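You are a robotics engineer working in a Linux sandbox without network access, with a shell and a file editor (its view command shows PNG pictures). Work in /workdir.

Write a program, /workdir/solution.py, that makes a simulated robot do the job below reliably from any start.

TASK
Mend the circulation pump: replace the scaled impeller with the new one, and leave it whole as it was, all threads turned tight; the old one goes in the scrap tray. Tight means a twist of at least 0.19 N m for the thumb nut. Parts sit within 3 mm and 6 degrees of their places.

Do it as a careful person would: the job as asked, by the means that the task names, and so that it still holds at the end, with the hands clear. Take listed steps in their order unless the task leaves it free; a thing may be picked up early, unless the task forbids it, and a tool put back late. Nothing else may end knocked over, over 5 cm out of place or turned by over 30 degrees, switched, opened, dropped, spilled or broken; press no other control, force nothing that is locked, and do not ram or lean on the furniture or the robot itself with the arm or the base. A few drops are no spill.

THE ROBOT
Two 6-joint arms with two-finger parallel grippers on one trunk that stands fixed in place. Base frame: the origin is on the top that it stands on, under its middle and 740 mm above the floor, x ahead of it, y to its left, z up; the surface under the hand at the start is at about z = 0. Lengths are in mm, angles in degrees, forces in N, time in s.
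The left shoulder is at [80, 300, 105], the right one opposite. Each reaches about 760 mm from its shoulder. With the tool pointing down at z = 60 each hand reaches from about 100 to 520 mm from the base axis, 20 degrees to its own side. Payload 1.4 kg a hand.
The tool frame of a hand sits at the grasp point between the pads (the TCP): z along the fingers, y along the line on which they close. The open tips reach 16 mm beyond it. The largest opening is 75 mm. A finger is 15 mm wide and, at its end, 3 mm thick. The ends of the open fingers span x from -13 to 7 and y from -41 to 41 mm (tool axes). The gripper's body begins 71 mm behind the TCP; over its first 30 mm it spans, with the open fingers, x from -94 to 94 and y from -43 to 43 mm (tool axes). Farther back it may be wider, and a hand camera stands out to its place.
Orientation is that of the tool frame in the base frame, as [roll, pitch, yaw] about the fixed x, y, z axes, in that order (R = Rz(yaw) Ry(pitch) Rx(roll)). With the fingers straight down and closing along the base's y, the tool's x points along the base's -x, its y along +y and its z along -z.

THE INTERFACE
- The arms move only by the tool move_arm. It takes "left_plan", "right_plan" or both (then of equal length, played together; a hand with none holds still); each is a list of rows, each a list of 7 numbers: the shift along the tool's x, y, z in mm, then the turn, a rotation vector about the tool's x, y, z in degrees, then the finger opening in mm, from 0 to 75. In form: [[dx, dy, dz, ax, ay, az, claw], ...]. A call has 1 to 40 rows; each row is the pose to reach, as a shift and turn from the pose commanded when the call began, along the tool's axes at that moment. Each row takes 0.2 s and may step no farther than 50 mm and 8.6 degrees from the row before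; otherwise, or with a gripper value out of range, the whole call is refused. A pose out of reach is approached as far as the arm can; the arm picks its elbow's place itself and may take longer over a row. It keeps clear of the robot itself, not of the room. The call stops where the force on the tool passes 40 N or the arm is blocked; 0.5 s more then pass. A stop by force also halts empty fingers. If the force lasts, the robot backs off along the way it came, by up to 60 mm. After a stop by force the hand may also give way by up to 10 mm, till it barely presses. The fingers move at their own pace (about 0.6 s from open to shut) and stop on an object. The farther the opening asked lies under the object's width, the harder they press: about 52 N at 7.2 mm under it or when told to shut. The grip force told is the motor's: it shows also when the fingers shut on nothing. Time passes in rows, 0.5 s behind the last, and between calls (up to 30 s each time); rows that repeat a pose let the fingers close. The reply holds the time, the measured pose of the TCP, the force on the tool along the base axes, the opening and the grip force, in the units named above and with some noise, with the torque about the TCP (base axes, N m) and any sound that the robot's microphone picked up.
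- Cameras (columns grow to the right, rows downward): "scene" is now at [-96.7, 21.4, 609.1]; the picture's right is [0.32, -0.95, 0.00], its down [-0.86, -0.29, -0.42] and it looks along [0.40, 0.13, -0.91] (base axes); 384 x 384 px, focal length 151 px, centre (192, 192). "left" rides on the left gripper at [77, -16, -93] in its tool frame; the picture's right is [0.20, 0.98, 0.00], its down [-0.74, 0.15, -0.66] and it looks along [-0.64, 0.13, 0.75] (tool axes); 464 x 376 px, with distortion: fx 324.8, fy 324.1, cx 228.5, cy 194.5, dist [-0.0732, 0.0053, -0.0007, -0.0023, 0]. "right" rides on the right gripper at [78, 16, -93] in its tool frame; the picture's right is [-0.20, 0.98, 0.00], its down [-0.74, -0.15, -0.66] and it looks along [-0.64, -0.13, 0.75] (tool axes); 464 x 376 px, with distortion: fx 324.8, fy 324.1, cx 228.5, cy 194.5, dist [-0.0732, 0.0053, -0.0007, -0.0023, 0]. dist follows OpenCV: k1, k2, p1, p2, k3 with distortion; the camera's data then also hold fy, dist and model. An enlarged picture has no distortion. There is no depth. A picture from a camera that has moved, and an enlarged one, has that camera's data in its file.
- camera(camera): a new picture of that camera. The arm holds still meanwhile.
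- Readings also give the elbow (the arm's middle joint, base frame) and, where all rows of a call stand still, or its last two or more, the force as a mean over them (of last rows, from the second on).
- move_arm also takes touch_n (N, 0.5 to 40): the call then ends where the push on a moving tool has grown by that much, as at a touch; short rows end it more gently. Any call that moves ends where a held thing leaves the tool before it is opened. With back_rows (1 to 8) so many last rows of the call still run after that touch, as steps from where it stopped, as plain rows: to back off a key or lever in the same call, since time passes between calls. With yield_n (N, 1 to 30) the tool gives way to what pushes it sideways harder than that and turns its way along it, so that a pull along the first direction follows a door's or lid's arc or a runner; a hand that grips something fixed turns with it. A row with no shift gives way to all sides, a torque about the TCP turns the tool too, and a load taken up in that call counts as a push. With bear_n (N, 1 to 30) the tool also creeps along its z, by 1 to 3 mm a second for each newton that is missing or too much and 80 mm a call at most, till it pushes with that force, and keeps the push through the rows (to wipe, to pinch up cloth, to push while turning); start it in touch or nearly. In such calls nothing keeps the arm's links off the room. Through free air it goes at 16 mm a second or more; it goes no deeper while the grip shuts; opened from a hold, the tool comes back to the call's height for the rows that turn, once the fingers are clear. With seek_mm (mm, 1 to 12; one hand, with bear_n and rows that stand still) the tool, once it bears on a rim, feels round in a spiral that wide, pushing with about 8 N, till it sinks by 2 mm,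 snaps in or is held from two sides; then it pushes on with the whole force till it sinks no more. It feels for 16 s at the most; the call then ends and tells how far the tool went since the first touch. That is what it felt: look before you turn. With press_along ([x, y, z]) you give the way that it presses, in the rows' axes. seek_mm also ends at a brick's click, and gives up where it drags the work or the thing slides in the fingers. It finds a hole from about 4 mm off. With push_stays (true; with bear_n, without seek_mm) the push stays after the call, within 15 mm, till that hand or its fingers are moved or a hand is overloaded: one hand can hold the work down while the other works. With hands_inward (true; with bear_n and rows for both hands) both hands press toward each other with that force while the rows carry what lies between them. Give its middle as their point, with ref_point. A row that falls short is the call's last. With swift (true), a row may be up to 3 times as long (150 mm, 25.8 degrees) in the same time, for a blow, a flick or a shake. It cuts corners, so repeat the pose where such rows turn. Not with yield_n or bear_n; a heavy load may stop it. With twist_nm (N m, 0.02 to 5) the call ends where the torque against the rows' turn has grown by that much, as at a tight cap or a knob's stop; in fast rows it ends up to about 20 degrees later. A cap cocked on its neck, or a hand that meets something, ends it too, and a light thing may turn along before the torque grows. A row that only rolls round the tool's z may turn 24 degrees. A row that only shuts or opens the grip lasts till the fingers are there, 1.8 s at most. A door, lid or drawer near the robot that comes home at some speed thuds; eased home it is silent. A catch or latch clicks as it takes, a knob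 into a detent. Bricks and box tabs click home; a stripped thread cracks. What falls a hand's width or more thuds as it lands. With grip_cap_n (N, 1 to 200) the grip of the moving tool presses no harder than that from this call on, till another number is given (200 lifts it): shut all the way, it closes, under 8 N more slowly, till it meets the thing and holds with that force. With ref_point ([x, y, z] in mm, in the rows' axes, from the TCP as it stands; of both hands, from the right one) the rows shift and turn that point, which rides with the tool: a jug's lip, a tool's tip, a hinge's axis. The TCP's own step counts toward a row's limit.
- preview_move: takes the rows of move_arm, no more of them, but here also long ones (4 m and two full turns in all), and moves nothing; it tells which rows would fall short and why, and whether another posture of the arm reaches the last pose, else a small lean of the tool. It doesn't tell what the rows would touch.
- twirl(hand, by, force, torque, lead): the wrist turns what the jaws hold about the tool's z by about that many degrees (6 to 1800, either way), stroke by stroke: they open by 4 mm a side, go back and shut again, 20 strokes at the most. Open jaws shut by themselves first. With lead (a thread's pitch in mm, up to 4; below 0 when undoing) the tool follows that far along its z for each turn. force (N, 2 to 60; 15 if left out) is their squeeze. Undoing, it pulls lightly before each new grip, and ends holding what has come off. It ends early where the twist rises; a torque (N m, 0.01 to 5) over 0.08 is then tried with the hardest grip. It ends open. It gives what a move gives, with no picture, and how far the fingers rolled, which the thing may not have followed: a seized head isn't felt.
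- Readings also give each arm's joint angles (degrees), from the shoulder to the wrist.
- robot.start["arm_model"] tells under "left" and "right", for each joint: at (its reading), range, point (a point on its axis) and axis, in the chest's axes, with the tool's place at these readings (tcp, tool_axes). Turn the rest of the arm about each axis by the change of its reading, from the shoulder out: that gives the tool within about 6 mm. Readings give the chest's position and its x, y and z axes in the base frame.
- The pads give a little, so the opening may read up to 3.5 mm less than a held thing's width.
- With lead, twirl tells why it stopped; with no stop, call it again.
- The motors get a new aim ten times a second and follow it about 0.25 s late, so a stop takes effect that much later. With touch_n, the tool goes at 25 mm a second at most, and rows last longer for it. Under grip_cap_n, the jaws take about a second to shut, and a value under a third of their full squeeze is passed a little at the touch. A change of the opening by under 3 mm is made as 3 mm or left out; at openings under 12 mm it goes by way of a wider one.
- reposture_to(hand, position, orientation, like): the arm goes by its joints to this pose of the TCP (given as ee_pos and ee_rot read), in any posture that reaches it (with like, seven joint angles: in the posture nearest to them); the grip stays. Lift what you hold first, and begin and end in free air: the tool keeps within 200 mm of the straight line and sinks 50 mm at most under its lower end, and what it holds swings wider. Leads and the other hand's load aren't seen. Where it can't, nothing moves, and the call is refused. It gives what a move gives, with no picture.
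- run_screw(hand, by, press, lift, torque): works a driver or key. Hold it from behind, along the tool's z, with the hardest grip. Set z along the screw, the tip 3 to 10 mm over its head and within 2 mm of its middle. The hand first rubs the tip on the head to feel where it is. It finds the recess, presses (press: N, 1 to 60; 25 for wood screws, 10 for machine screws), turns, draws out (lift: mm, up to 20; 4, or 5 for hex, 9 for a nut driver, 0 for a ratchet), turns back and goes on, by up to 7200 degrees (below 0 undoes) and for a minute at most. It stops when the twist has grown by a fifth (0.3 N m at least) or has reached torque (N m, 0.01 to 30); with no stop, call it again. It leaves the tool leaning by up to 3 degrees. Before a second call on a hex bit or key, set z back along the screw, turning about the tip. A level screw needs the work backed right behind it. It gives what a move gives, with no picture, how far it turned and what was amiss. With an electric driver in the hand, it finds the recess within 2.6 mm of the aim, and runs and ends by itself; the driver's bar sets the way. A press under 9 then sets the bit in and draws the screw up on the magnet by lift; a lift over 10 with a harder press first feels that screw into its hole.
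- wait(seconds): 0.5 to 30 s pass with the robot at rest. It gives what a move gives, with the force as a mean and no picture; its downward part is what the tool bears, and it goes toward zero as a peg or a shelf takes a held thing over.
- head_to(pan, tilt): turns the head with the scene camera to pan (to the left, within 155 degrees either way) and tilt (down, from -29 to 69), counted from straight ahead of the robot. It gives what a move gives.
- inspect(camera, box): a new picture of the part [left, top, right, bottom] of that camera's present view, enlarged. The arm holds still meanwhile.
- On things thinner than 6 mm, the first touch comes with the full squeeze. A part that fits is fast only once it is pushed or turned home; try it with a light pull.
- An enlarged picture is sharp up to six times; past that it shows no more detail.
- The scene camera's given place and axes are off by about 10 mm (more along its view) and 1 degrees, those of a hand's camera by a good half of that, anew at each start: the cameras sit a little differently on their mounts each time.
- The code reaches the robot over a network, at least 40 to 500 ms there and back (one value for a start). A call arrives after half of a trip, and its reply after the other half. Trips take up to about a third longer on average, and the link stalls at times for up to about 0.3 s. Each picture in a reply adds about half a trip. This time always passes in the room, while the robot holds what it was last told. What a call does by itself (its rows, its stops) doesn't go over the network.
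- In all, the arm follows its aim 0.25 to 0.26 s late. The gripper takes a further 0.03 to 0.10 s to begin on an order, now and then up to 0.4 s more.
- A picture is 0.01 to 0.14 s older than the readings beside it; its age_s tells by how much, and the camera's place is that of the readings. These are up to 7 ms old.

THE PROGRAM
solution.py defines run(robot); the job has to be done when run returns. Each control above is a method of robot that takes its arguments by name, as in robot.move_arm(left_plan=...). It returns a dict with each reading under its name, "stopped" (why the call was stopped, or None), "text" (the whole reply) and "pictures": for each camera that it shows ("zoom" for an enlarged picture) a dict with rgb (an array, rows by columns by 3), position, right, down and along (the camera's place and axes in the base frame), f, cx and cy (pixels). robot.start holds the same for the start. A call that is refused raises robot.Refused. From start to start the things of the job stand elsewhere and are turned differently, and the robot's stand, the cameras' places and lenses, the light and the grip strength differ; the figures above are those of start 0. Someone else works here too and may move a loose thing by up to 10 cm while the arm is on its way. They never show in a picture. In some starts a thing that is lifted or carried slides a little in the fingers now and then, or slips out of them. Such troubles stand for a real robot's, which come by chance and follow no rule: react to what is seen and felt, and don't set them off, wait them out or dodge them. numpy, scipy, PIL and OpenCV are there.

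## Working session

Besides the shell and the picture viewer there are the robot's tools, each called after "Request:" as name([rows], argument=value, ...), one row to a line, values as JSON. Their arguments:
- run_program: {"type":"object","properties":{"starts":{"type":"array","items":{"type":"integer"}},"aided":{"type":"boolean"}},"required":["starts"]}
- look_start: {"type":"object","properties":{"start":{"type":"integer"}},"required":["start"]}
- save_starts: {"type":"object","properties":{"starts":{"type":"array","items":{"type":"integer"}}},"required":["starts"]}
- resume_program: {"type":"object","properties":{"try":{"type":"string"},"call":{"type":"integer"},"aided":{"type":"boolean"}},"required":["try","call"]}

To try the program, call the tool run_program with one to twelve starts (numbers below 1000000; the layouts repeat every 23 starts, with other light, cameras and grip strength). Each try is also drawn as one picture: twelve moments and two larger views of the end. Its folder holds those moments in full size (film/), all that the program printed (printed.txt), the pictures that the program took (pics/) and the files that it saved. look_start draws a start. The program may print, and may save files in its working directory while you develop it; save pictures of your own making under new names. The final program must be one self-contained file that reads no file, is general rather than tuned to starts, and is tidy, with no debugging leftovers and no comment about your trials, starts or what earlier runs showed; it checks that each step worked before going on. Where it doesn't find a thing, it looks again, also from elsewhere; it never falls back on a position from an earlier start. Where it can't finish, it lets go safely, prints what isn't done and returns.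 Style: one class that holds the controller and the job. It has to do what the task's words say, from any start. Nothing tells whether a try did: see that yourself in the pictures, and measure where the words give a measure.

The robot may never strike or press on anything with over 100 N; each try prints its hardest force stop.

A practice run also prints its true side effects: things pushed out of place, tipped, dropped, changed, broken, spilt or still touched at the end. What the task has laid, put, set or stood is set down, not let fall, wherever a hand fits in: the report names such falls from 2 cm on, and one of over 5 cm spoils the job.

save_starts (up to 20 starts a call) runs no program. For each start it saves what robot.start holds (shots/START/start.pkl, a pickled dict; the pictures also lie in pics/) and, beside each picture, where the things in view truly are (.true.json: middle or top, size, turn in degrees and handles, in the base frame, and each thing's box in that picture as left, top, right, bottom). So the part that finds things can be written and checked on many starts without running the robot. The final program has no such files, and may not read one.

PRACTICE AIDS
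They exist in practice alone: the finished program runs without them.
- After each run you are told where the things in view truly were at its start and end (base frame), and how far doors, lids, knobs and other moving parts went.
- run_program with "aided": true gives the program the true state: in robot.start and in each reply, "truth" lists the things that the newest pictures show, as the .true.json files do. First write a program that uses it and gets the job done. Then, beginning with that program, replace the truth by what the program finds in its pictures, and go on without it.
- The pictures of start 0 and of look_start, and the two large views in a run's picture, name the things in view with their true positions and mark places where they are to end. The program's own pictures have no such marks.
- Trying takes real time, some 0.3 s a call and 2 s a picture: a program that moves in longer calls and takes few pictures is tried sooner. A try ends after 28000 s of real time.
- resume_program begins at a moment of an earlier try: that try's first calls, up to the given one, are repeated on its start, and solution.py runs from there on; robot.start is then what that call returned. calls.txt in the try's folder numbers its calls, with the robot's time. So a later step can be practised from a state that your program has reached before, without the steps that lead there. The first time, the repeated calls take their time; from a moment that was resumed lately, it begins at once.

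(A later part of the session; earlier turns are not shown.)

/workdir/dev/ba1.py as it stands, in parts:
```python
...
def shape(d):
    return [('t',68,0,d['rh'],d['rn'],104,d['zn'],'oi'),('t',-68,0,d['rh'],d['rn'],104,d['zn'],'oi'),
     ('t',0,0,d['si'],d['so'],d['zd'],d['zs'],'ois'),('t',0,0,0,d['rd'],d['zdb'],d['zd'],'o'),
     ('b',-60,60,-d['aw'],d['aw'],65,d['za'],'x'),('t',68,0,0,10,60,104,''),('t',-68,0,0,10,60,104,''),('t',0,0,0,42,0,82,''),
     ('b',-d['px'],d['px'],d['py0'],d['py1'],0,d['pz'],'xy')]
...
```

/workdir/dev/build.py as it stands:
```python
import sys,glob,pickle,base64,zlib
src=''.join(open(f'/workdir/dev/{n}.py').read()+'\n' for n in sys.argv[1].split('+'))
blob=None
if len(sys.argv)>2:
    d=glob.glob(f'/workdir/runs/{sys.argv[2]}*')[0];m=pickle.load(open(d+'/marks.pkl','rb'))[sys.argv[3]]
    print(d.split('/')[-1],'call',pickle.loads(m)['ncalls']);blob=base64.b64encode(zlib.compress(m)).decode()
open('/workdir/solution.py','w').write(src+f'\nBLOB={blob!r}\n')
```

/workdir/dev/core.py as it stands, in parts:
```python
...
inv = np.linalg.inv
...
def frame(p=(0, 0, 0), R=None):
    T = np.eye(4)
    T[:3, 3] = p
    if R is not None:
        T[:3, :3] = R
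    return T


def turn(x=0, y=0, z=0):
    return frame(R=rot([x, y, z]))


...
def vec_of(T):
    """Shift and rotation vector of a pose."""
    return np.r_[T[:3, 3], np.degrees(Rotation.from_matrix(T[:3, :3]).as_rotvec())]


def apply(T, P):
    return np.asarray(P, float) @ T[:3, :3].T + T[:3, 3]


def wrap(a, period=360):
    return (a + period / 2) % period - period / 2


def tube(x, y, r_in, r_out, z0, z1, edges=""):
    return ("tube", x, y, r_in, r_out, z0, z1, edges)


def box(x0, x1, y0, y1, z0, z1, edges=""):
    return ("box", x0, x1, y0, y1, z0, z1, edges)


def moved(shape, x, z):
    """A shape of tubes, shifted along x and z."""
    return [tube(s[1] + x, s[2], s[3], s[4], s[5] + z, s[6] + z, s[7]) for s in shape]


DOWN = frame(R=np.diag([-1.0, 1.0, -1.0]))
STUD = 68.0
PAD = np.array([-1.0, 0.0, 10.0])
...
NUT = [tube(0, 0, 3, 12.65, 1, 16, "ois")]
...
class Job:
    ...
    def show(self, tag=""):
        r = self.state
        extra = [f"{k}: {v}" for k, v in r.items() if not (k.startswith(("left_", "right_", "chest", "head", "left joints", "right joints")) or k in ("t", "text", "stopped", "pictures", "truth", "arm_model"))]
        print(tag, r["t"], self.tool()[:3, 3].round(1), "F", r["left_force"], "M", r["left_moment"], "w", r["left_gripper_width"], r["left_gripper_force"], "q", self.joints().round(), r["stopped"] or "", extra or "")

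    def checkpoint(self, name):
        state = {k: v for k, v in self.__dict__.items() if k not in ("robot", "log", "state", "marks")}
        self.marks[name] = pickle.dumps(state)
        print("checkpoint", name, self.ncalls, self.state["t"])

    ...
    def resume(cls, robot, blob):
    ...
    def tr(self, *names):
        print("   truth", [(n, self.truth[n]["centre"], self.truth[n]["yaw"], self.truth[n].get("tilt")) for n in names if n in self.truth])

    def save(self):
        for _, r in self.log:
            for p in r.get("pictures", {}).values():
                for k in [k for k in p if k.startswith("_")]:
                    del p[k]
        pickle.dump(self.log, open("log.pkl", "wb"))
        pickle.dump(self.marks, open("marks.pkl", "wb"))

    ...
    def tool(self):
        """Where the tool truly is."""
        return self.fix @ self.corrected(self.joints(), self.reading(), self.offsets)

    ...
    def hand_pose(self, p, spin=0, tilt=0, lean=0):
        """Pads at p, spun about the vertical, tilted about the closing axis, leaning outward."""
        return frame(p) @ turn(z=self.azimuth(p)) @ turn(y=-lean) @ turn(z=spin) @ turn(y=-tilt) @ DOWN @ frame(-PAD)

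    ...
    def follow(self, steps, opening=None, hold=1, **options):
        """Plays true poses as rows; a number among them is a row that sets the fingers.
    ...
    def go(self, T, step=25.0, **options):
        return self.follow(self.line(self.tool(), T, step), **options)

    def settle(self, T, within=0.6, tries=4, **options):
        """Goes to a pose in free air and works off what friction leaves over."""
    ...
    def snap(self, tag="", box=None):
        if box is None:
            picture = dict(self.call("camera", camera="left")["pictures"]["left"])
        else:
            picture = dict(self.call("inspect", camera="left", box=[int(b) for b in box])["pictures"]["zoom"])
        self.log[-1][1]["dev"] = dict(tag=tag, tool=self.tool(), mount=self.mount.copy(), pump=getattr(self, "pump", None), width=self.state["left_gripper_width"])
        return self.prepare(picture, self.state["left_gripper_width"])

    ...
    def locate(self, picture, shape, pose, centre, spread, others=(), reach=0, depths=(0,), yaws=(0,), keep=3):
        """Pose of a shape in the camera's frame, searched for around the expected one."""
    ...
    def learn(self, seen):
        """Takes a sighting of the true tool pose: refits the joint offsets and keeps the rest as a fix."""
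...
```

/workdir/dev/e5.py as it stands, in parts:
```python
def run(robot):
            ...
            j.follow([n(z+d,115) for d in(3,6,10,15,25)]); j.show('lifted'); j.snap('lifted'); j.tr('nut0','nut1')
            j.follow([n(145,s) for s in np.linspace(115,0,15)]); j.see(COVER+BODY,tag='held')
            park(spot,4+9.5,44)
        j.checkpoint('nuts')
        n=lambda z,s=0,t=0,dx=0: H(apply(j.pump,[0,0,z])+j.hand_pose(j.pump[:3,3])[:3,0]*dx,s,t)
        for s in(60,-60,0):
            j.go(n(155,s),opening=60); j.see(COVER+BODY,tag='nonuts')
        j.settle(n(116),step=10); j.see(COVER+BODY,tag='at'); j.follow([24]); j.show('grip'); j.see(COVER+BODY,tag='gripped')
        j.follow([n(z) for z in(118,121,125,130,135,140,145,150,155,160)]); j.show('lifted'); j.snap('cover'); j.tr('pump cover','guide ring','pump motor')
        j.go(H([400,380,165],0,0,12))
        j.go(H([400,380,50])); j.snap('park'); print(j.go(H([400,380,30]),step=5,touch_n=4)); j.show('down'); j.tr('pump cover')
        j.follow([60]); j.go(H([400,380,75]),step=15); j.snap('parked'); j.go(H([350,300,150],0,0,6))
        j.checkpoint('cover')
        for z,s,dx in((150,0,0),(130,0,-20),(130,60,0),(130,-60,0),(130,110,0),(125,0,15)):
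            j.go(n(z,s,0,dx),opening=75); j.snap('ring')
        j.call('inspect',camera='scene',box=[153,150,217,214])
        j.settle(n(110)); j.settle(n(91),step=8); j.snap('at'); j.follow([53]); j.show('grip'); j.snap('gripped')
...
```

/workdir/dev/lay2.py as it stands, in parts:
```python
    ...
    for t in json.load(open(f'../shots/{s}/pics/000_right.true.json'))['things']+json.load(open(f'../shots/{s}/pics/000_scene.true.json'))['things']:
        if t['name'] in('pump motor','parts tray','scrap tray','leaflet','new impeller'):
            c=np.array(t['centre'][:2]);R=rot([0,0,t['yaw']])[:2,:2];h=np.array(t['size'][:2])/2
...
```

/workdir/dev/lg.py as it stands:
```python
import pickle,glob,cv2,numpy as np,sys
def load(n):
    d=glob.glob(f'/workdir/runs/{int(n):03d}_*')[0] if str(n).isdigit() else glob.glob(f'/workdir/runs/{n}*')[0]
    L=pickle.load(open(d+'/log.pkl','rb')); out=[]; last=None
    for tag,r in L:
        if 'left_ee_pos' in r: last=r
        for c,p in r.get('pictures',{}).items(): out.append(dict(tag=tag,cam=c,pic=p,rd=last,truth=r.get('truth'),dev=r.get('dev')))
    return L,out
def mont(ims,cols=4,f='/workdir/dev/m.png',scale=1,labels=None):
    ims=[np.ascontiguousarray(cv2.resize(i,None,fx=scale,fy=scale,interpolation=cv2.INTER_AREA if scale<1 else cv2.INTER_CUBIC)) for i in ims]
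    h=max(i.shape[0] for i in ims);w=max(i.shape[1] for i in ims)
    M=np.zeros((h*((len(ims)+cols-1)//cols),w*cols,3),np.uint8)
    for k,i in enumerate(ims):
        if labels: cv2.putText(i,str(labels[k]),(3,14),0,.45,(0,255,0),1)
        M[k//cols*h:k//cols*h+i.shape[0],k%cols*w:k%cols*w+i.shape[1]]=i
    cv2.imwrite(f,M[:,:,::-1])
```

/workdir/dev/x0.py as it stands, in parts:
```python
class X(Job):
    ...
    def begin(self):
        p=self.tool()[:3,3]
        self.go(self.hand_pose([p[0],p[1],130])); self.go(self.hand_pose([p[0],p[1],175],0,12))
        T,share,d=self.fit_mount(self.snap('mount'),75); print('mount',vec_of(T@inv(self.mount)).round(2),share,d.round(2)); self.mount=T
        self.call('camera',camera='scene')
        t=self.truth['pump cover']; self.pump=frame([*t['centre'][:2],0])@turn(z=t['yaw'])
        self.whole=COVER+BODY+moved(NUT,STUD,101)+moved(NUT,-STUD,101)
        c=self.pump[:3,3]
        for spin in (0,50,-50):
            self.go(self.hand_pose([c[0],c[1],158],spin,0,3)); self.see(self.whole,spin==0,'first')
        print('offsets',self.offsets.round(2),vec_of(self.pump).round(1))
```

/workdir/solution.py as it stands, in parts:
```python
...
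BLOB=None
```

View /workdir/dev/m.png

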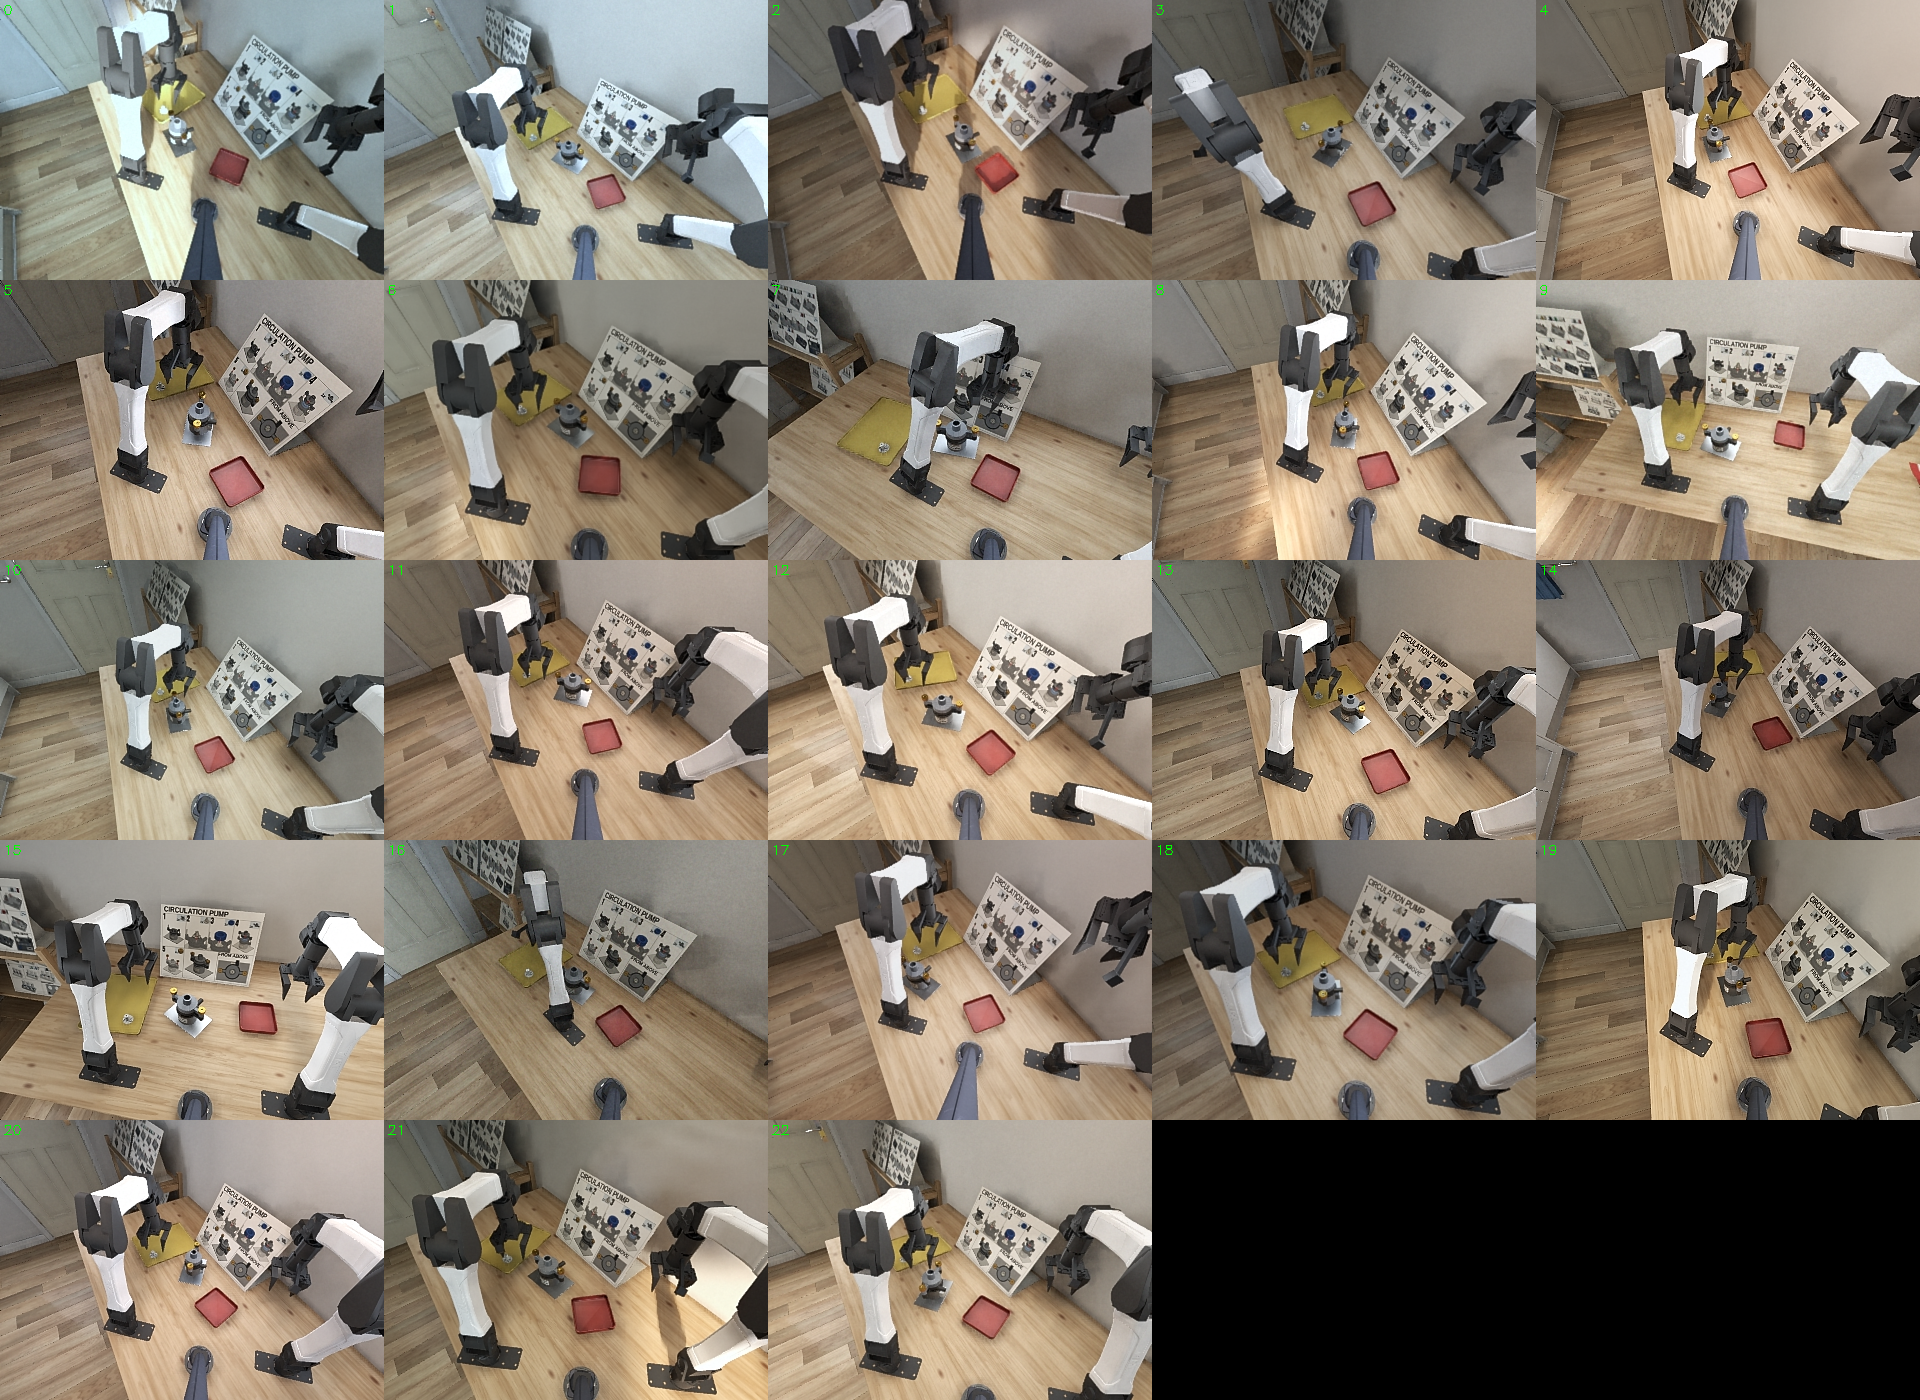

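```bash
cd /workdir/dev; python3 - <<'E'
s=open('core.py').read()
a=s.index('def moved(');b=s.index('DOWN = ')
s=s[:a]+'''def moved(shape, x, z):
    """A shape, shifted along x and z."""
    return [(kind, a + x, b + x * (kind == "box"), c, d, z0 + z, z1 + z, edges)
            for kind, a, b, c, d, z0, z1, edges in shape]


'''+s[b:]
a=s.index('NUT = ');b=s.index('RAY = ')
s=s[:a]+'''NUT = [tube(0, 0, 3.08, 12.6, 0, 16, "ois")]
RING = [tube(0, 0, 12.7, 29, 0, 17, "ois")]
IMPELLER = [tube(0, 0, 3.2, 8.08, 10, 28, "ois"), tube(0, 0, 0, 21, 0, 2.5, "o")]
COVER = [tube(0, 0, 11.8, 16.05, 18.9, 47, "ois"), tube(0, 0, 12, 37.85, 0, 18.9, "o"),
         box(-60, -30, -8.4, 8.4, 0, 9.7, "x"), box(30, 60, -8.4, 8.4, 0, 9.7, "x"),
         tube(-STUD, 0, 3.66, 9.86, 0, 19, "ois"), tube(STUD, 0, 3.66, 9.86, 0, 19, "ois")]
BODY = [box(-84.4, 84.4, -54.5, 54.5, 0, 6, "xy"), tube(0, 0, 0, 36, 4, 66), tube(0, 0, 35, 42.8, 60, 67, "o"),
        tube(0, 0, 30.5, 37.9, 66, 82, "oi"), tube(0, 0, 23.1, 31.5, 66, 78.7, "i"), tube(0, 0, 0, 3, 66, 89.5, "os"),
        box(-60, -36, -8, 8, 64, 72.8, "x"), box(36, 60, -8, 8, 64, 72.8, "x"),
        tube(-STUD, 0, 0, 9.85, 64, 82, "os"), tube(-STUD, 0, 0, 2.65, 82, 113, "os"),
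        tube(STUD, 0, 0, 9.85, 64, 82, "os"), tube(STUD, 0, 0, 2.65, 82, 113, "os"),
        box(10, 30, 30, 66, 60, 80), box(-20, 20, 30, 50, 20, 55)]
'''+s[b:]
open('core.py','w').write(s)
E
cat > e6.py <<'E'
class Y(Job):
    def look(self,shape,held=None,wide=False,tag=''):
        pic=self.snap(tag); others=[]
        if held is not None:
            pose=self.mount@self.grasp; c=(0,0,held[0][6])
            T,share,doubt=self.locate(pic,held,pose,c,[2,2,2,3,3,3],reach=12,depths=(-3,0,3),keep=2)
            print('  held',vec_of(inv(pose@frame(c))@T@frame(c)).round(2),round(share,2),doubt.round(2))
            if share>.5: self.grasp=inv(self.mount)@T
            others=[(held,self.mount@self.grasp)]
        pose=self.mount@inv(self.tool())@self.pump
        k=dict(reach=40,depths=(-8,-4,0,4,8),yaws=(-2,0,2),keep=4) if wide else dict(reach=10,depths=(-2,0,2),keep=2)
        T,share,doubt=self.locate(pic,shape,pose,(0,0,90),[15,15,15,4,4,4] if wide else [3,3,3,.7,.7,.7],others,**k)
        print('  pump',tag,vec_of(inv(pose@frame((0,0,90)))@T@frame((0,0,90))).round(2),round(share,2),doubt.round(2))
        if share>.5: self.learn(self.pump@inv(T)@self.mount)
        if held is not None: print('  rel',vec_of(inv(self.pump)@self.tool()@self.grasp).round(2),'F',self.state['left_force'])
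        return pic
    def spot(self,shape,pose,wide=False):
        pic=self.snap('spot'); cam=self.mount@inv(self.tool()); c=(0,0,shape[0][6])
        k=dict(reach=50,depths=(-8,0,8),yaws=(-4,0,4) if len(shape)>3 else (0,),keep=5) if wide else dict(reach=14,depths=(-2,0,2),keep=2)
        T,share,doubt=self.locate(pic,shape,cam@pose,c,[15,15,3,1,1,10] if wide else [3,3,2,1,1,2],**k)
        W=inv(cam)@T; print('  spot',vec_of(inv(pose@frame(c))@W@frame(c)).round(2),round(share,2),doubt.round(2),vec_of(W).round(1))
        return W
    def take(self,name,shape,h,wide,tight,z0):
        t=self.truth[name]; P=frame([*t['centre'][:2],z0])@turn(z=t['yaw']); H=self.hand_pose
        d=self.pump[:3,3]-[*self.truth['pump motor']['centre'][:2],0]
        at=lambda dz: H(apply(P,[0,0,h+dz]))
        self.go(H([*P[:2,3],150],0,0,8),opening=wide); self.go(at(45)); P=self.spot(shape,P,True)
        self.settle(at(16)); P=self.spot(shape,P); self.settle(at(0),step=8); P=self.spot(shape,P); self.settle(at(0))
        self.grasp=inv(self.tool())@P; self.follow([tight]); self.show('grip')
        self.go(at(20),step=8); self.go(H([*P[:2,3],150],0,0,8)); self.show('lifted'); self.tr(name)
    def aim(self,x,z,yaw=None,spin=0):
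        T=self.hand_pose(apply(self.pump,[x,0,z]),spin); P=T@self.grasp
        a=np.degrees(np.arctan2(P[1,0],P[0,0])); pa=np.degrees(np.arctan2(self.pump[1,0],self.pump[0,0]))
        if yaw is not None: a+=wrap(pa-a,180)
        return frame(apply(self.pump,[x,0,z]))@turn(z=a)@inv(self.grasp)
    def put(self,name,shape,body,x,zs,yaw=None,spin=0):
        self.go(self.aim(x,zs[0],yaw,spin)); self.look(body,shape,True,'over')
        for k,z in enumerate(zs[1:]):
            print('z',z)
            if k<2:
                for _ in range(2): self.settle(self.aim(x,z,yaw,spin),.4,step=8); self.look(body,shape,tag=name+str(z))
            else:
                self.follow([self.aim(x,z,yaw,spin)],hold=2); self.look(body,shape,tag=name+str(z))
            self.tr(name)
def run(robot):
    j=Y.resume(robot,BLOB)
    try:
        H=j.hand_pose
        j.take('new impeller',IMPELLER,22,40,8,4)
        j.put('new impeller',IMPELLER,BODY,0,[122,97,92,89,86,82,78,74,70,68,66,64])
        j.follow([36]); j.go(H(apply(j.pump,[0,0,130])),step=10); body=BODY+moved(IMPELLER,0,68); j.look(body); j.tr('new impeller')
        j.checkpoint('imp')
        j.take('guide ring',RING,12,75,53,4)
        j.put('guide ring',RING,body,0,[122,103,98,92,86,83,81,79,77])
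        j.follow([75]); j.go(H(apply(j.pump,[0,0,130])),step=10); body+=moved(RING,0,79); j.look(body); j.tr('guide ring')
        j.checkpoint('ring')
        j.take('pump cover',COVER,34,60,24,4)
        j.put('pump cover',COVER,body,0,[124,119,115,112,108,103,98,93,88,84,82,80],0)
        j.follow([60]); j.go(H(apply(j.pump,[0,0,150])),step=10); body+=moved(COVER,0,82); j.look(body); j.tr('pump cover')
        j.checkpoint('cover')
        j.take('nut0',NUT,9.5,44,20,4)
        j.put('nut0',NUT,body,STUD,[135,119,115,112,109,107,105,103],None,100)
        j.checkpoint('nut')
    finally: j.save()
E
python3 build.py core+e6 009 imp; sed -n 165,172p ../runs/009_start9/calls.txt; tail -30 ../runs/009_start9/printed.txt
```

```text
009_start9 call 169
165 371.1 s move_arm
166 372.6 s move_arm
167 374.4 s move_arm
168 374.8 s camera
169 376.8 s move_arm
170 379.1 s move_arm
171 379.4 s camera
172 381.1 s move_arm
lifted 204.8 [254.1  47.  148.3] F [-0.9, 0.7, -1.9] M [-0.04, -0.01, -0.02] w 24.6 30.0 q [ 45.   7.  92.  80.  90. 110.]  
   truth [('nut0', [307.0, 396.0, 12.0], 166.0, 0), ('nut1', [262.0, 51.0, 138.0], -133.0, 1)]
see held [ 1.23 -0.78 -0.68 -0.01 -0.16 -0.4 ] 0.78 [0.04 0.09 0.14 0.07 0.05 0.11]
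stopped in row 5 (left hand): the force on the tool changed by as much as was asked; the commanded pose now lies on the row's line, as far along as the tool got
down 219.0 [298.8 469.1  23.9] F [-0.3, 0.0, -0.2] M [-0.03, 0.02, 0.01] w 24.6 30.3 q [-35.  18. 107.  53.  90.   2.] stopped in row 5 (left hand): the force on the tool changed by as much as was asked; the commanded pose now lies on the row's line, as far along as the tool got ["stopped in row 5 (left hand): the force on the tool changed by as much as was asked; the commanded pose now lies on the row's line, as far along as the tool got"]
checkpoint nuts 81 224.4
see nonuts [-0.94 -0.33 -0.39 -0.1   0.39 -0.06] 0.86 [0.05 0.05 0.12 0.05 0.06 0.06]
see nonuts [ 0.63 -0.12  1.02 -0.02  0.05 -0.08] 0.76 [0.08 0.03 0.13 0.05 0.09 0.13]
see nonuts [-1.3   1.19 -0.67  0.33 -0.24  0.52] 0.81 [0.04 0.07 0.13 0.06 0.05 0.08]
see at [ 0.54 -0.45 -0.16 -0.36 -0.08  0.63] 0.75 [0.04 0.05 0.09 0.07 0.05 0.1 ]
grip 247.2 [267.8 115.4 126. ] F [-0.5, 1.3, -0.5] M [0.02, 0.02, 0.0] w 30.9 50.8 q [42. 11. 92. 75. 90.  3.]  
see gripped [-0.7   0.18  0.02 -0.4  -0.21  0.03] 0.67 [0.04 0.06 0.11 0.08 0.06 0.09]
lifted 251.0 [267.6 114.8 168.8] F [-0.9, 1.9, -2.9] M [0.03, -0.02, -0.02] w 30.9 49.7 q [41. 12. 81. 85. 90.  3.]  
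   truth [('pump cover', [276.0, 114.0, 148.0], -101.0, 0), ('guide ring', [276.0, 114.0, 88.0], -101.0, 0), ('pump motor', [281.0, 113.0, 57.0], -101.0, 0)]
stopped in row 3 (left hand): the force on the tool changed by as much as was asked; the commanded pose now lies on the row's line, as far along as the tool got
down 259.1 [396.9 380.2  57.5] F [-1.3, 0.3, -1.5] M [-0.02, -0.05, -0.03] w 30.9 50.4 q [-14.  27.  86.  65.  90.   3.] stopped in row 3 (left hand): the force on the tool changed by as much as was asked; the commanded pose now lies on the row's line, as far along as the tool got ["stopped in row 3 (left hand): the force on the tool changed by as much as was asked; the commanded pose now lies on the row's line, as far along as the tool got"]
   truth [('pump cover', [402.0, 381.0, 35.0], -45.0, 1)]
checkpoint cover 104 264.7
grip 303.1 [268.2 114.2 101.1] F [0.8, -0.2, 1.7] M [-0.01, 0.02, -0.02] w 56.7 25.0 q [41. 12. 97. 70. 90.  3.]  
lifted 306.1 [269.2 112.9 153. ] F [-1.9, 1.2, -2.2] M [-0.01, -0.05, 0.0] w 56.7 24.6 q [41. 12. 85. 82. 90.  3.]  
   truth [('guide ring', [278.0, 114.0, 139.0], -101.0, 0), ('scaled impeller', [276.0, 114.0, 82.0], -101.0, 0), ('pump motor', [281.0, 113.0, 57.0], -101.0, 0)]
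stopped in row 4 (left hand): the force on the tool changed by as much as was asked; the commanded pose now lies on the row's line, as far along as the tool got
down 314.7 [200.6 420.7  35.3] F [-1.0, -0.4, 0.2] M [0.03, 0.03, 0.03] w 56.7 24.6 q [-41.  -6. 131.  53.  91.   2.] stopped in row 4 (left hand): the force on the tool changed by as much as was asked; the commanded pose now lies on the row's line, as far along as the tool got ["stopped in row 4 (left hand): the force on the tool changed by as much as was asked; the commanded pose now lies on the row's line, as far along as the tool got"]
checkpoint ring 136 320.0
grip 360.8 [266.9 113.9 100.1] F [1.6, -1.9, 1.4] M [-0.02, 0.01, -0.01] w 14.8 45.8 q [41. 11. 98. 70. 90.  3.]  
lifted 364.0 [266.  114.5 152.3] F [0.5, -0.6, -0.7] M [-0.06, 0.01, -0.04] w 14.8 45.5 q [41. 12. 86. 82. 90.  3.]  
   truth [('scaled impeller', [275.0, 114.0, 134.0], -101.0, 0), ('pump motor', [281.0, 113.0, 57.0], -101.0, 0)]
stopped in row 5 (left hand): the force on the tool changed by as much as was asked; the commanded pose now lies on the row's line, as far along as the tool got
down 371.1 [220.  -20.   32.4] F [-0.4, 0.0, -0.1] M [-0.01, -0.01, -0.01] w 14.8 46.5 q [63. 31. 86. 61. 90.  3.] stopped in row 5 (left hand): the force on the tool changed by as much as was asked; the commanded pose now lies on the row's line, as far along as the tool got ["stopped in row 5 (left hand): the force on the tool changed by as much as was asked; the commanded pose now lies on the row's line, as far along as the tool got"]
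checkpoint imp 169 376.8
```

Request:
resume_program(try="009_start9", call=169, aided=true)

```text
start 9: the program ran to its end; ended at 706 s after 254 calls; force stops 0; side effects: cp nut0 is still touched; picture: runs/010_start9/film.png
truly, at the start (base frame, mm): pump motor middle [280.0, 113.0, 57.0], turned -101.0 degrees; new impeller middle [280.0, 316.0, 18.0], turned -91.0 degrees; pump cover middle [276.0, 114.0, 105.0], turned -101.0 degrees; thumb nut middle [288.0, 181.0, 109.0], turned -101.0 degrees; thumb nut middle [263.0, 47.0, 109.0], turned -101.0 degrees; scrap top [399.0, -205.0, 4.0], turned -95.0 degrees; parts tray middle [371.0, 374.0, 6.0], turned -91.0 degrees; scrap tray middle [399.0, -205.0, 13.0], turned -95.0 degrees; leaflet middle [635.0, 50.0, 133.0], turned -90.0 degrees
truly, at the end (base frame, mm): pump motor middle [281.0, 113.0, 57.0], turned -101.0 degrees; pump cover middle [276.0, 114.0, 112.0], turned -101.0 degrees; thumb nut middle [262.0, 47.0, 121.0], turned -171.0 degrees; scaled impeller middle [231.0, -20.0, 14.0], turned -123.0 degrees; scrap top [399.0, -205.0, 4.0], turned -95.0 degrees; scrap tray middle [399.0, -205.0, 13.0], turned -95.0 degrees; leaflet middle [635.0, 50.0, 133.0], turned -90.0 degrees; parts tray middle [369.0, 375.0, 6.0], turned -91.0 degrees
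e+01] F [0.9, 0.3, 0.1]
  held [-0.03 -0.02 -0.06  0.01  0.05 -0.  ] 0.81 [0.43 0.57 0.93 0.88 0.99 3.  ]
  pump nut0119 [-0.55  0.46  0.06 -0.01 -0.02  0.21] 0.64 [0.09 0.06 0.16 0.06 0.07 0.05]
  rel [ 68.73   0.12 119.58   0.27   0.13 -74.76] F [0.1, 0.4, 0.2]
   truth [('nut0', [262.0, 46.0, 137.0], -171.0, 1)]
z 115
  held [ 0.11  0.11  0.21  0.11 -0.03 -0.  ] 0.86 [0.44 0.58 0.95 0.89 0.99 3.  ]
  pump nut0115 [ 0.46 -0.42 -0.09  0.07 -0.02 -0.09] 0.62 [0.09 0.06 0.16 0.07 0.07 0.05]
  rel [ 6.8450e+01  1.9000e-01  1.1518e+02  1.0000e-01 -3.4000e-01 -7.4560e+01] F [0.9, -0.6, 0.7]
  held [-0.01  0.01  0.01  0.04 -0.03 -0.  ] 0.81 [0.43 0.57 0.93 0.88 1.   3.  ]
  pump nut0115 [-0.2  -0.13  0.07 -0.02  0.01 -0.04] 0.61 [0.09 0.05 0.16 0.06 0.07 0.05]
  rel [ 6.7660e+01  9.0000e-02  1.1511e+02 -4.0000e-02  2.0000e-02 -7.4440e+01] F [0.4, -0.8, -1.6]
   truth [('nut0', [262.0, 47.0, 132.0], -171.0, 1)]
z 112
  held [-0.    0.03  0.03 -0.02 -0.14 -0.  ] 0.84 [0.43 0.57 0.93 0.88 0.98 3.  ]
  pump nut0112 [-0.24 -0.18 -0.11 -0.04  0.    0.07] 0.61 [0.09 0.05 0.16 0.06 0.07 0.05]
  rel [ 6.7600e+01 -6.0000e-02  1.1418e+02 -2.1000e-01 -8.0000e-02 -7.4500e+01] F [-0.1, -1.2, 0.7]
   truth [('nut0', [262.0, 47.0, 131.0], -171.0, 1)]
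z 109
  held [-0.07 -0.06 -0.13 -0.01  0.2  -0.  ] 0.84 [0.43 0.57 0.93 0.88 0.99 3.  ]
  pump nut0109 [0.24 0.01 0.41 0.2  0.07 0.02] 0.62 [0.09 0.06 0.16 0.06 0.07 0.05]
  rel [ 6.6920e+01 -4.8000e-01  1.1057e+02 -3.4000e-01 -1.0000e-02 -7.4530e+01] F [0.1, -0.3, 0.9]
   truth [('nut0', [261.0, 48.0, 128.0], -171.0, 1)]
z 107
  held [-0.04 -0.06 -0.09 -0.05  0.13 -0.  ] 0.84 [0.43 0.57 0.93 0.88 0.99 3.  ]
  pump nut0107 [-0.4   0.21 -0.26 -0.06 -0.23  0.02] 0.64 [0.1  0.06 0.16 0.06 0.08 0.05]
  rel [ 67.72   0.55 109.79  -0.17   0.3  -74.55] F [-0.2, -0.2, 0.3]
   truth [('nut0', [262.0, 47.0, 127.0], -171.0, 1)]
z 105
  held [-0.03 -0.01 -0.03  0.01  0.14 -0.  ] 0.81 [0.43 0.58 0.95 0.92 1.02 3.  ]
  pump nut0105 [-0.19 -0.09  0.02  0.11 -0.22  0.04] 0.61 [0.11 0.06 0.15 0.06 0.09 0.05]
  rel [ 67.72   0.19 105.78  -0.41   0.52 -74.59] F [1.1, -1.2, -0.1]
   truth [('nut0', [262.0, 47.0, 123.0], -171.0, 1)]
z 103
  held [-0.1  -0.14 -0.27 -0.1   0.06 -0.  ] 0.84 [0.43 0.58 0.95 0.94 1.01 3.  ]
  pump nut0103 [ 0.1  -0.28  0.   -0.02 -0.02  0.05] 0.63 [0.11 0.05 0.15 0.06 0.08 0.05]
  rel [ 67.67   0.4  103.28  -0.45   0.67 -74.64] F [1.7, 0.1, 1.0]
   truth [('nut0', [262.0, 47.0, 121.0], -171.0, 1)]
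checkpoint nut 423 705.4
```

```bash
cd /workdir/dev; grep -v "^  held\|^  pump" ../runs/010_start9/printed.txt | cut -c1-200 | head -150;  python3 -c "
from lg import *
L,P=load(10);P=[p for p in P if p['dev']]
print([(i,p['dev']['tag']) for i,p in enumerate(P)])"
```

```text
  spot [-0.48 -4.01  0.74 -0.03  0.41  0.  ] 0.92 [0.07 0.14 0.32 0.2  0.19 9.99] [ 2.760e+02  3.167e+02  4.700e+00  3.000e-01  3.000e-01 -9.100e+01]
  spot [-0.47 -0.55  0.17 -0.27  0.04 -0.  ] 0.92 [0.07 0.16 0.25 0.25 0.18 2.  ] [ 2.753e+02  3.173e+02  4.900e+00  1.000e-01  6.000e-01 -9.100e+01]
  spot [ 0.01  0.09  0.33  0.35 -0.02  0.  ] 0.87 [0.06 0.14 0.2  0.21 0.17 2.  ] [ 2.756e+02  3.172e+02  5.200e+00  4.000e-01  3.000e-01 -9.100e+01]
grip 397.5 [274.6 316.9  37. ] F [-0.8, -0.1, 0.9] M [0.06, 0.01, 0.0] w 14.8 36.7 q [ -5.   1. 124.  54.  90.   3.]  
lifted 401.4 [273.7 316.2 154.2] F [0.0, 0.0, -0.9] M [-0.01, 0.0, -0.01] w 14.8 36.8 q [ -5. -10. 106.  75.  90.   3.]  
   truth [('new impeller', [281.0, 316.0, 135.0], -91.0, 8)]
  rel [ -3.04   2.01 118.33  -3.17  -1.17 -33.98] F [-1.4, 1.5, -1.4]
z 97
  rel [ 1.700e-01 -1.010e+00  9.821e+01  1.870e+00 -4.000e-02 -3.575e+01] F [-0.3, 1.2, -2.0]
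  rel [ 6.900e-01  6.000e-01  9.748e+01  1.800e-01  9.000e-02 -3.587e+01] F [-0.3, 0.5, -0.1]
   truth [('new impeller', [277.0, 113.0, 111.0], -138.0, 2)]
z 92
  rel [  0.54  -0.89  91.82  -0.16  -0.39 -35.76] F [-0.2, -0.2, -0.9]
  rel [ 1.700e-01 -5.500e-01  9.211e+01  5.000e-02 -1.000e-02 -3.538e+01] F [-0.8, 0.3, -1.7]
   truth [('new impeller', [276.0, 114.0, 105.0], -138.0, 2)]
z 89
  rel [ 2.700e-01  4.000e-01  9.113e+01 -1.000e-02 -5.000e-02 -3.581e+01] F [-1.2, 0.5, 0.3]
   truth [('new impeller', [277.0, 114.0, 105.0], -138.0, 2)]
z 86
  rel [-8.000e-02  3.600e-01  8.974e+01 -1.600e-01 -1.300e-01 -3.589e+01] F [-0.9, -0.1, 1.5]
   truth [('new impeller', [277.0, 114.0, 103.0], -139.0, 2)]
z 82
  rel [ -0.37  -0.52  86.59  -0.35  -0.23 -35.75] F [0.8, -1.3, 2.5]
   truth [('new impeller', [276.0, 114.0, 100.0], -138.0, 2)]
z 78
  rel [ -0.37  -0.55  86.4    0.59  -0.33 -35.75] F [0.1, -1.2, 4.6]
   truth [('new impeller', [276.0, 114.0, 100.0], -138.0, 2)]
z 74
  rel [ -0.36  -0.53  84.51   0.56  -0.39 -35.72] F [1.3, -1.9, 6.4]
   truth [('new impeller', [276.0, 114.0, 98.0], -138.0, 3)]
z 70
  rel [ -0.36  -0.5   83.45   0.88  -0.42 -35.68] F [1.0, -1.1, 7.6]
   truth [('new impeller', [276.0, 114.0, 97.0], -138.0, 3)]
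z 68
  rel [ -0.36  -0.51  82.63   1.24  -0.45 -35.71] F [0.2, -0.8, 8.7]
   truth [('new impeller', [276.0, 115.0, 96.0], -138.0, 3)]
z 66
  rel [ -0.36  -0.48  82.39   1.32  -0.43 -35.68] F [0.1, 0.0, 9.7]
   truth [('new impeller', [276.0, 115.0, 96.0], -138.0, 3)]
z 64
  rel [ -0.39  -0.48  80.74   1.66  -0.5  -35.72] F [0.5, -1.0, 11.2]
   truth [('new impeller', [276.0, 115.0, 94.0], -138.0, 3)]
   truth [('new impeller', [275.0, 115.0, 93.0], -138.0, 2)]
checkpoint imp 233 457.4
  spot [-10.65  -0.83  -0.32   0.73  -0.24  -0.08] 0.29 [0.09 0.24 0.61 0.81 0.79 9.91] [ 1.908e+02  4.209e+02  3.700e+00  7.000e-01 -4.000e-01 -1.910e+01]
  spot [-0.16  1.38 -2.13  1.38 -0.76 -0.01] 0.34 [0.06 0.14 0.36 0.64 0.64 2.  ] [191.5 422.6   1.6   1.9  -1.3 -19.1]
  spot [ 0.41  0.23 -0.52  1.18 -1.3  -0.  ] 0.35 [0.06 0.11 0.26 0.47 0.53 2.  ] [192.4 422.9   1.1   2.9  -2.8 -19.1]
grip 487.6 [192.5 422.3  23.4] F [-1.1, -0.1, 0.3] M [0.01, -0.03, -0.03] w 58.2 30.5 q [-43.  -6. 134.  50.  90.   2.]  
lifted 491.3 [191.1 420.9 157.9] F [2.0, 0.0, -1.5] M [0.02, -0.04, 0.02] w 58.2 30.1 q [-43. -17. 110.  77.  90.   2.]  
   truth [('guide ring', [198.0, 418.0, 151.0], -21.0, 22)]
  rel [ 7.2000e-01  4.5500e+00  1.1988e+02  3.5000e-01  4.0000e-02 -1.8200e+00] F [-1.1, 1.9, -1.1]
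z 103
  rel [-5.9000e-01 -1.0000e-02  1.0243e+02  1.0000e-02  1.3000e-01 -2.4700e+00] F [1.0, -1.0, -0.1]
  rel [ 5.6000e-01 -6.2000e-01  1.0325e+02  4.0000e-02 -1.7000e-01 -2.3800e+00] F [0.0, 0.4, 0.4]
   truth [('guide ring', [273.0, 116.0, 121.0], -103.0, 13)]
z 98
  rel [ 0.4  -0.51 97.02 -0.14  0.15 -1.97] F [-0.5, 0.4, -0.3]
  rel [ 2.400e-01 -0.000e+00  9.758e+01 -1.200e-01  1.000e-02 -2.140e+00] F [-0.9, -0.3, -1.0]
   truth [('guide ring', [274.0, 116.0, 115.0], -102.0, 12)]
z 92
  rel [-0.66  0.41 93.3  -0.11  0.   -2.12] F [0.4, -0.6, 1.1]
   truth [('guide ring', [275.0, 117.0, 111.0], -102.0, 12)]
z 86
  rel [-5.00e-01  7.50e-01  8.74e+01 -0.00e+00 -7.00e-02 -2.11e+00] F [-0.7, -0.9, 1.0]
   truth [('guide ring', [275.0, 116.0, 105.0], -102.0, 13)]
z 83
  rel [-4.500e-01  9.100e-01  8.499e+01  6.000e-02 -1.300e-01 -2.140e+00] F [0.4, -0.5, 0.2]
   truth [('guide ring', [275.0, 116.0, 103.0], -102.0, 13)]
z 81
  rel [-7.300e-01  2.900e-01  8.243e+01 -4.000e-02 -4.000e-02 -2.070e+00] F [0.3, -1.4, 0.4]
   truth [('guide ring', [275.0, 117.0, 100.0], -102.0, 13)]
z 79
  rel [-8.600e-01  2.900e-01  8.166e+01 -2.000e-02 -8.000e-02 -2.120e+00] F [0.6, -1.3, 1.5]
   truth [('guide ring', [275.0, 117.0, 99.0], -102.0, 12)]
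z 77
  rel [-9.300e-01  3.700e-01  8.158e+01 -0.000e+00 -2.000e-02 -2.110e+00] F [0.7, 0.7, 1.1]
   truth [('guide ring', [275.0, 117.0, 99.0], -102.0, 12)]
   truth [('guide ring', [275.0, 116.0, 95.0], -100.0, 3)]
checkpoint ring 297 541.8
  spot [-7.03 -4.11 -0.21  0.32  0.6  -0.19] 0.89 [0.04 0.05 0.09 0.09 0.06 0.04] [392.  384.7   3.8   0.5   0.4 -46.2]
  spot [-0.98 -0.15  0.14  0.05  0.02  0.12] 0.85 [0.04 0.05 0.07 0.09 0.06 0.05] [391.2 385.4   3.9   0.6   0.4 -46.1]
  spot [ 0.4   0.23 -0.24 -0.02 -0.01  0.01] 0.84 [0.03 0.05 0.06 0.09 0.05 0.05] [391.7 385.2   3.7   0.6   0.4 -46.1]
grip 569.6 [390.1 384.6  47.4] F [0.2, -0.1, -0.3] M [0.01, 0.02, 0.03] w 31.1 50.2 q [-14.  27.  89.  63.  90.   3.]  
lifted 573.2 [388.9 383.7 156.4] F [-1.6, -1.0, -3.1] M [-0.01, -0.04, 0.03] w 31.1 50.2 q [-14.  18.  75.  77.  90.   3.]  
   truth [('pump cover', [400.0, 382.0, 137.0], -46.0, 8)]
  rel [-1.6900e+00  2.7600e+00  1.2461e+02  3.1000e-01  1.0000e-01  1.0000e-01] F [-1.0, 1.1, -1.9]
z 119
  rel [  0.34  -1.34 119.28  -0.    -0.65  -0.29] F [0.9, 0.1, 2.4]
  rel [ 1.3800e+00 -6.0000e-02  1.1907e+02  7.5000e-01 -2.2000e-01  5.0000e-02] F [-1.0, 1.0, -0.4]
   truth [('pump cover', [276.0, 112.0, 142.0], -101.0, 0)]
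z 115
  rel [-9.0000e-02  9.0000e-02  1.1526e+02 -8.9000e-01  1.7000e-01 -8.0000e-02] F [0.2, -0.1, -0.6]
  rel [-7.0000e-02  3.3000e-01  1.1415e+02  1.1800e+00 -1.1000e-01  6.0000e-02] F [0.7, 0.0, -1.1]
   truth [('pump cover', [277.0, 114.0, 138.0], -101.0, 0)]
z 112
  rel [  0.41   0.65 115.09   1.86  -0.12   0.29] F [1.3, 0.9, 0.0]
   truth [('pump cover', [277.0, 113.0, 138.0], -101.0, 0)]
z 108
  rel [ 7.5000e-01  3.3000e-01  1.1193e+02 -3.0000e-02 -2.6000e-01 -1.0000e-01] F [-0.9, 1.3, -0.6]
   truth [('pump cover', [277.0, 112.0, 136.0], -101.0, 1)]
z 103
  rel [-3.8000e-01 -3.1000e-01  1.0418e+02 -2.1000e-01  9.0000e-02  4.0000e-01] F [1.0, -0.6, 1.0]
   truth [('pump cover', [276.0, 114.0, 128.0], -101.0, 1)]
z 98
  rel [-3.700e-01 -1.900e-01  9.982e+01 -1.300e-01  5.000e-02  4.100e-01] F [1.0, -1.3, -0.7]
   truth [('pump cover', [276.0, 114.0, 124.0], -101.0, 1)]
z 93
  rel [-0.31 -0.29 95.41 -0.34  0.19  0.58] F [1.6, -0.8, 0.9]
   truth [('pump cover', [276.0, 114.0, 119.0], -101.0, 1)]
z 88
  rel [-0.54 -0.25 90.43  0.22  0.17  0.67] F [1.6, -1.2, 1.5]
   truth [('pump cover', [276.0, 114.0, 114.0], -101.0, 0)]
z 84
  rel [-0.13 -0.09 88.91  0.65 -0.13  0.41] F [1.4, -0.8, 2.0]
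   truth [('pump cover', [276.0, 114.0, 112.0], -101.0, 0)]
z 82
  rel [-1.500e-01 -7.000e-02  8.883e+01  6.800e-01 -1.800e-01  3.500e-01] F [1.3, -1.5, 4.4]
   truth [('pump cover', [276.0, 114.0, 112.0], -101.0, 0)]
z 80
  rel [-0.09 -0.11 89.07  0.59 -0.09  0.4 ] F [2.6, -0.5, 5.1]
   truth [('pump cover', [276.0, 114.0, 112.0], -101.0, 0)]
   truth [('pump cover', [276.0, 114.0, 112.0], -101.0, 0)]
checkpoint cover 364 627.2
  spot [ 9.56  1.18 -1.35 -0.7   0.18 -5.83] 0.83 [0.72 0.89 2.46 0.72 0.68 5.82] [295.6 399.5   2.7  -0.4  -1.  159.2]
  spot [-1.63 -2.43 -6.39  0.11 -0.93  0.01] 0.79 [0.21 0.26 0.54 0.66 0.64 2.  ] [297.7 401.3  -3.7   0.9  -1.  159.2]
  spot [ 0.02  0.    0.13 -0.34 -0.68  0.  ] 0.72 [0.19 0.25 0.4  0.51 0.53 2.  ] [297.6 401.5  -3.6   1.8  -1.7 159.2]
grip 656.7 [296.3 400.5  15.5] F [0.0, -0.1, 0.9] M [-0.01, 0.02, -0.01] w 24.6 30.3 q [-23.  11. 116.  51.  90.   2.]  
lifted 660.8 [295.3 401.1 158.1] F [-0.5, 0.0, -2.1] M [0.01, -0.02, -0.01] w 24.6 30.3 q [-24.  -1.  95.  76.  90.   2.]  
   truth [('nut0', [302.0, 400.0, 155.0], 164.0, 8)]
  rel [ 63.55  -1.45 133.33   0.86   2.01 -74.42] F [-0.2, 1.4, -1.5]
z 119
  rel [ 6.8620e+01 -6.6000e-01  1.1805e+02 -3.0000e-01 -3.0000e-02 -7.4850e+01] F [0.9, 0.3, 0.1]
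  rel [ 68.73   0.12 119.58   0.27   0.13 -74.76] F [0.1, 0.4, 0.2]
   truth [('nut0', [262.0, 46.0, 137.0], -171.0, 1)]
z 115
  rel [ 6.8450e+01  1.9000e-01  1.1518e+02  1.0000e-01 -3.4000e-01 -7.4560e+01] F [0.9, -0.6, 0.7]
  rel [ 6.7660e+01  9.0000e-02  1.1511e+02 -4.0000e-02  2.0000e-02 -7.4440e+01] F [0.4, -0.8, -1.6]
   truth [('nut0', [262.0, 47.0, 132.0], -171.0, 1)]
z 112
  rel [ 6.7600e+01 -6.0000e-02  1.1418e+02 -2.1000e-01 -8.0000e-02 -7.4500e+01] F [-0.1, -1.2, 0.7]
   truth [('nut0', [262.0, 47.0, 131.0], -171.0, 1)]
z 109
  rel [ 6.6920e+01 -4.8000e-01  1.1057e+02 -3.4000e-01 -1.0000e-02 -7.4530e+01] F [0.1, -0.3, 0.9]
   truth [('nut0', [261.0, 48.0, 128.0], -171.0, 1)]
z 107
  rel [ 67.72   0.55 109.79  -0.17   0.3  -74.55] F [-0.2, -0.2, 0.3]
   truth [('nut0', [262.0, 47.0, 127.0], -171.0, 1)]
z 105
  rel [ 67.72   0.19 105.78  -0.41   0.52 -74.59] F [1.1, -1.2, -0.1]
   truth [('nut0', [262.0, 47.0, 123.0], -171.0, 1)]
[(0, 'spot'), (1, 'spot'), (2, 'spot'), (3, 'over'), (4, 'new impeller97'), (5, 'new impeller97'), (6, 'new impeller92'), (7, 'new impeller92'), (8, 'new impeller89'), (9, 'new impeller86'), (10, 'new impeller82'), (11, 'new impeller78'), (12, 'new impeller74'), (13, 'new impeller70'), (14, 'new impeller68'), (15, 'new impeller66'), (16, 'new impeller64'), (17, ''), (18, 'spot'), (19, 'spot'), (20, 'spot'), (21, 'over'), (22, 'guide ring103'), (23, 'guide ring103'), (24, 'guide ring98'), (25, 'guide ring98'), (26, 'guide ring92'), (27, 'guide ring86'), (28, 'guide ring83'), (29, 'guide ring81'), (30, 'guide ring79'), (31, 'guide ring77'), (32, ''), (33, 'spot'), (34, 'spot'), (35, 'spot'), (36, 'over'), (37, 'pump cover119'), (38, 'pump cover119'), (39, 'pump cover115'), (40, 'pump cover115'), (41, 'pump cover112'), (42, 'pump cover108'),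 (43, 'pump cover103'), (44, 'pump cover98'), (45, 'pump cover93'), (46, 'pump cover88'), (47, 'pump cover84'), (48, 'pump cover82'), (49, 'pump cover80'), (50, ''), (51, 'spot'), (52, 'spot'), (53, 'spot'), (54, 'over'), (55, 'nut0119'), (56, 'nut0119'), (57, 'nut0115'), (58, 'nut0115'), (59, 'nut0112'), (60, 'nut0109'), (61, 'nut0107'), (62, 'nut0105'), (63, 'nut0103')]
```

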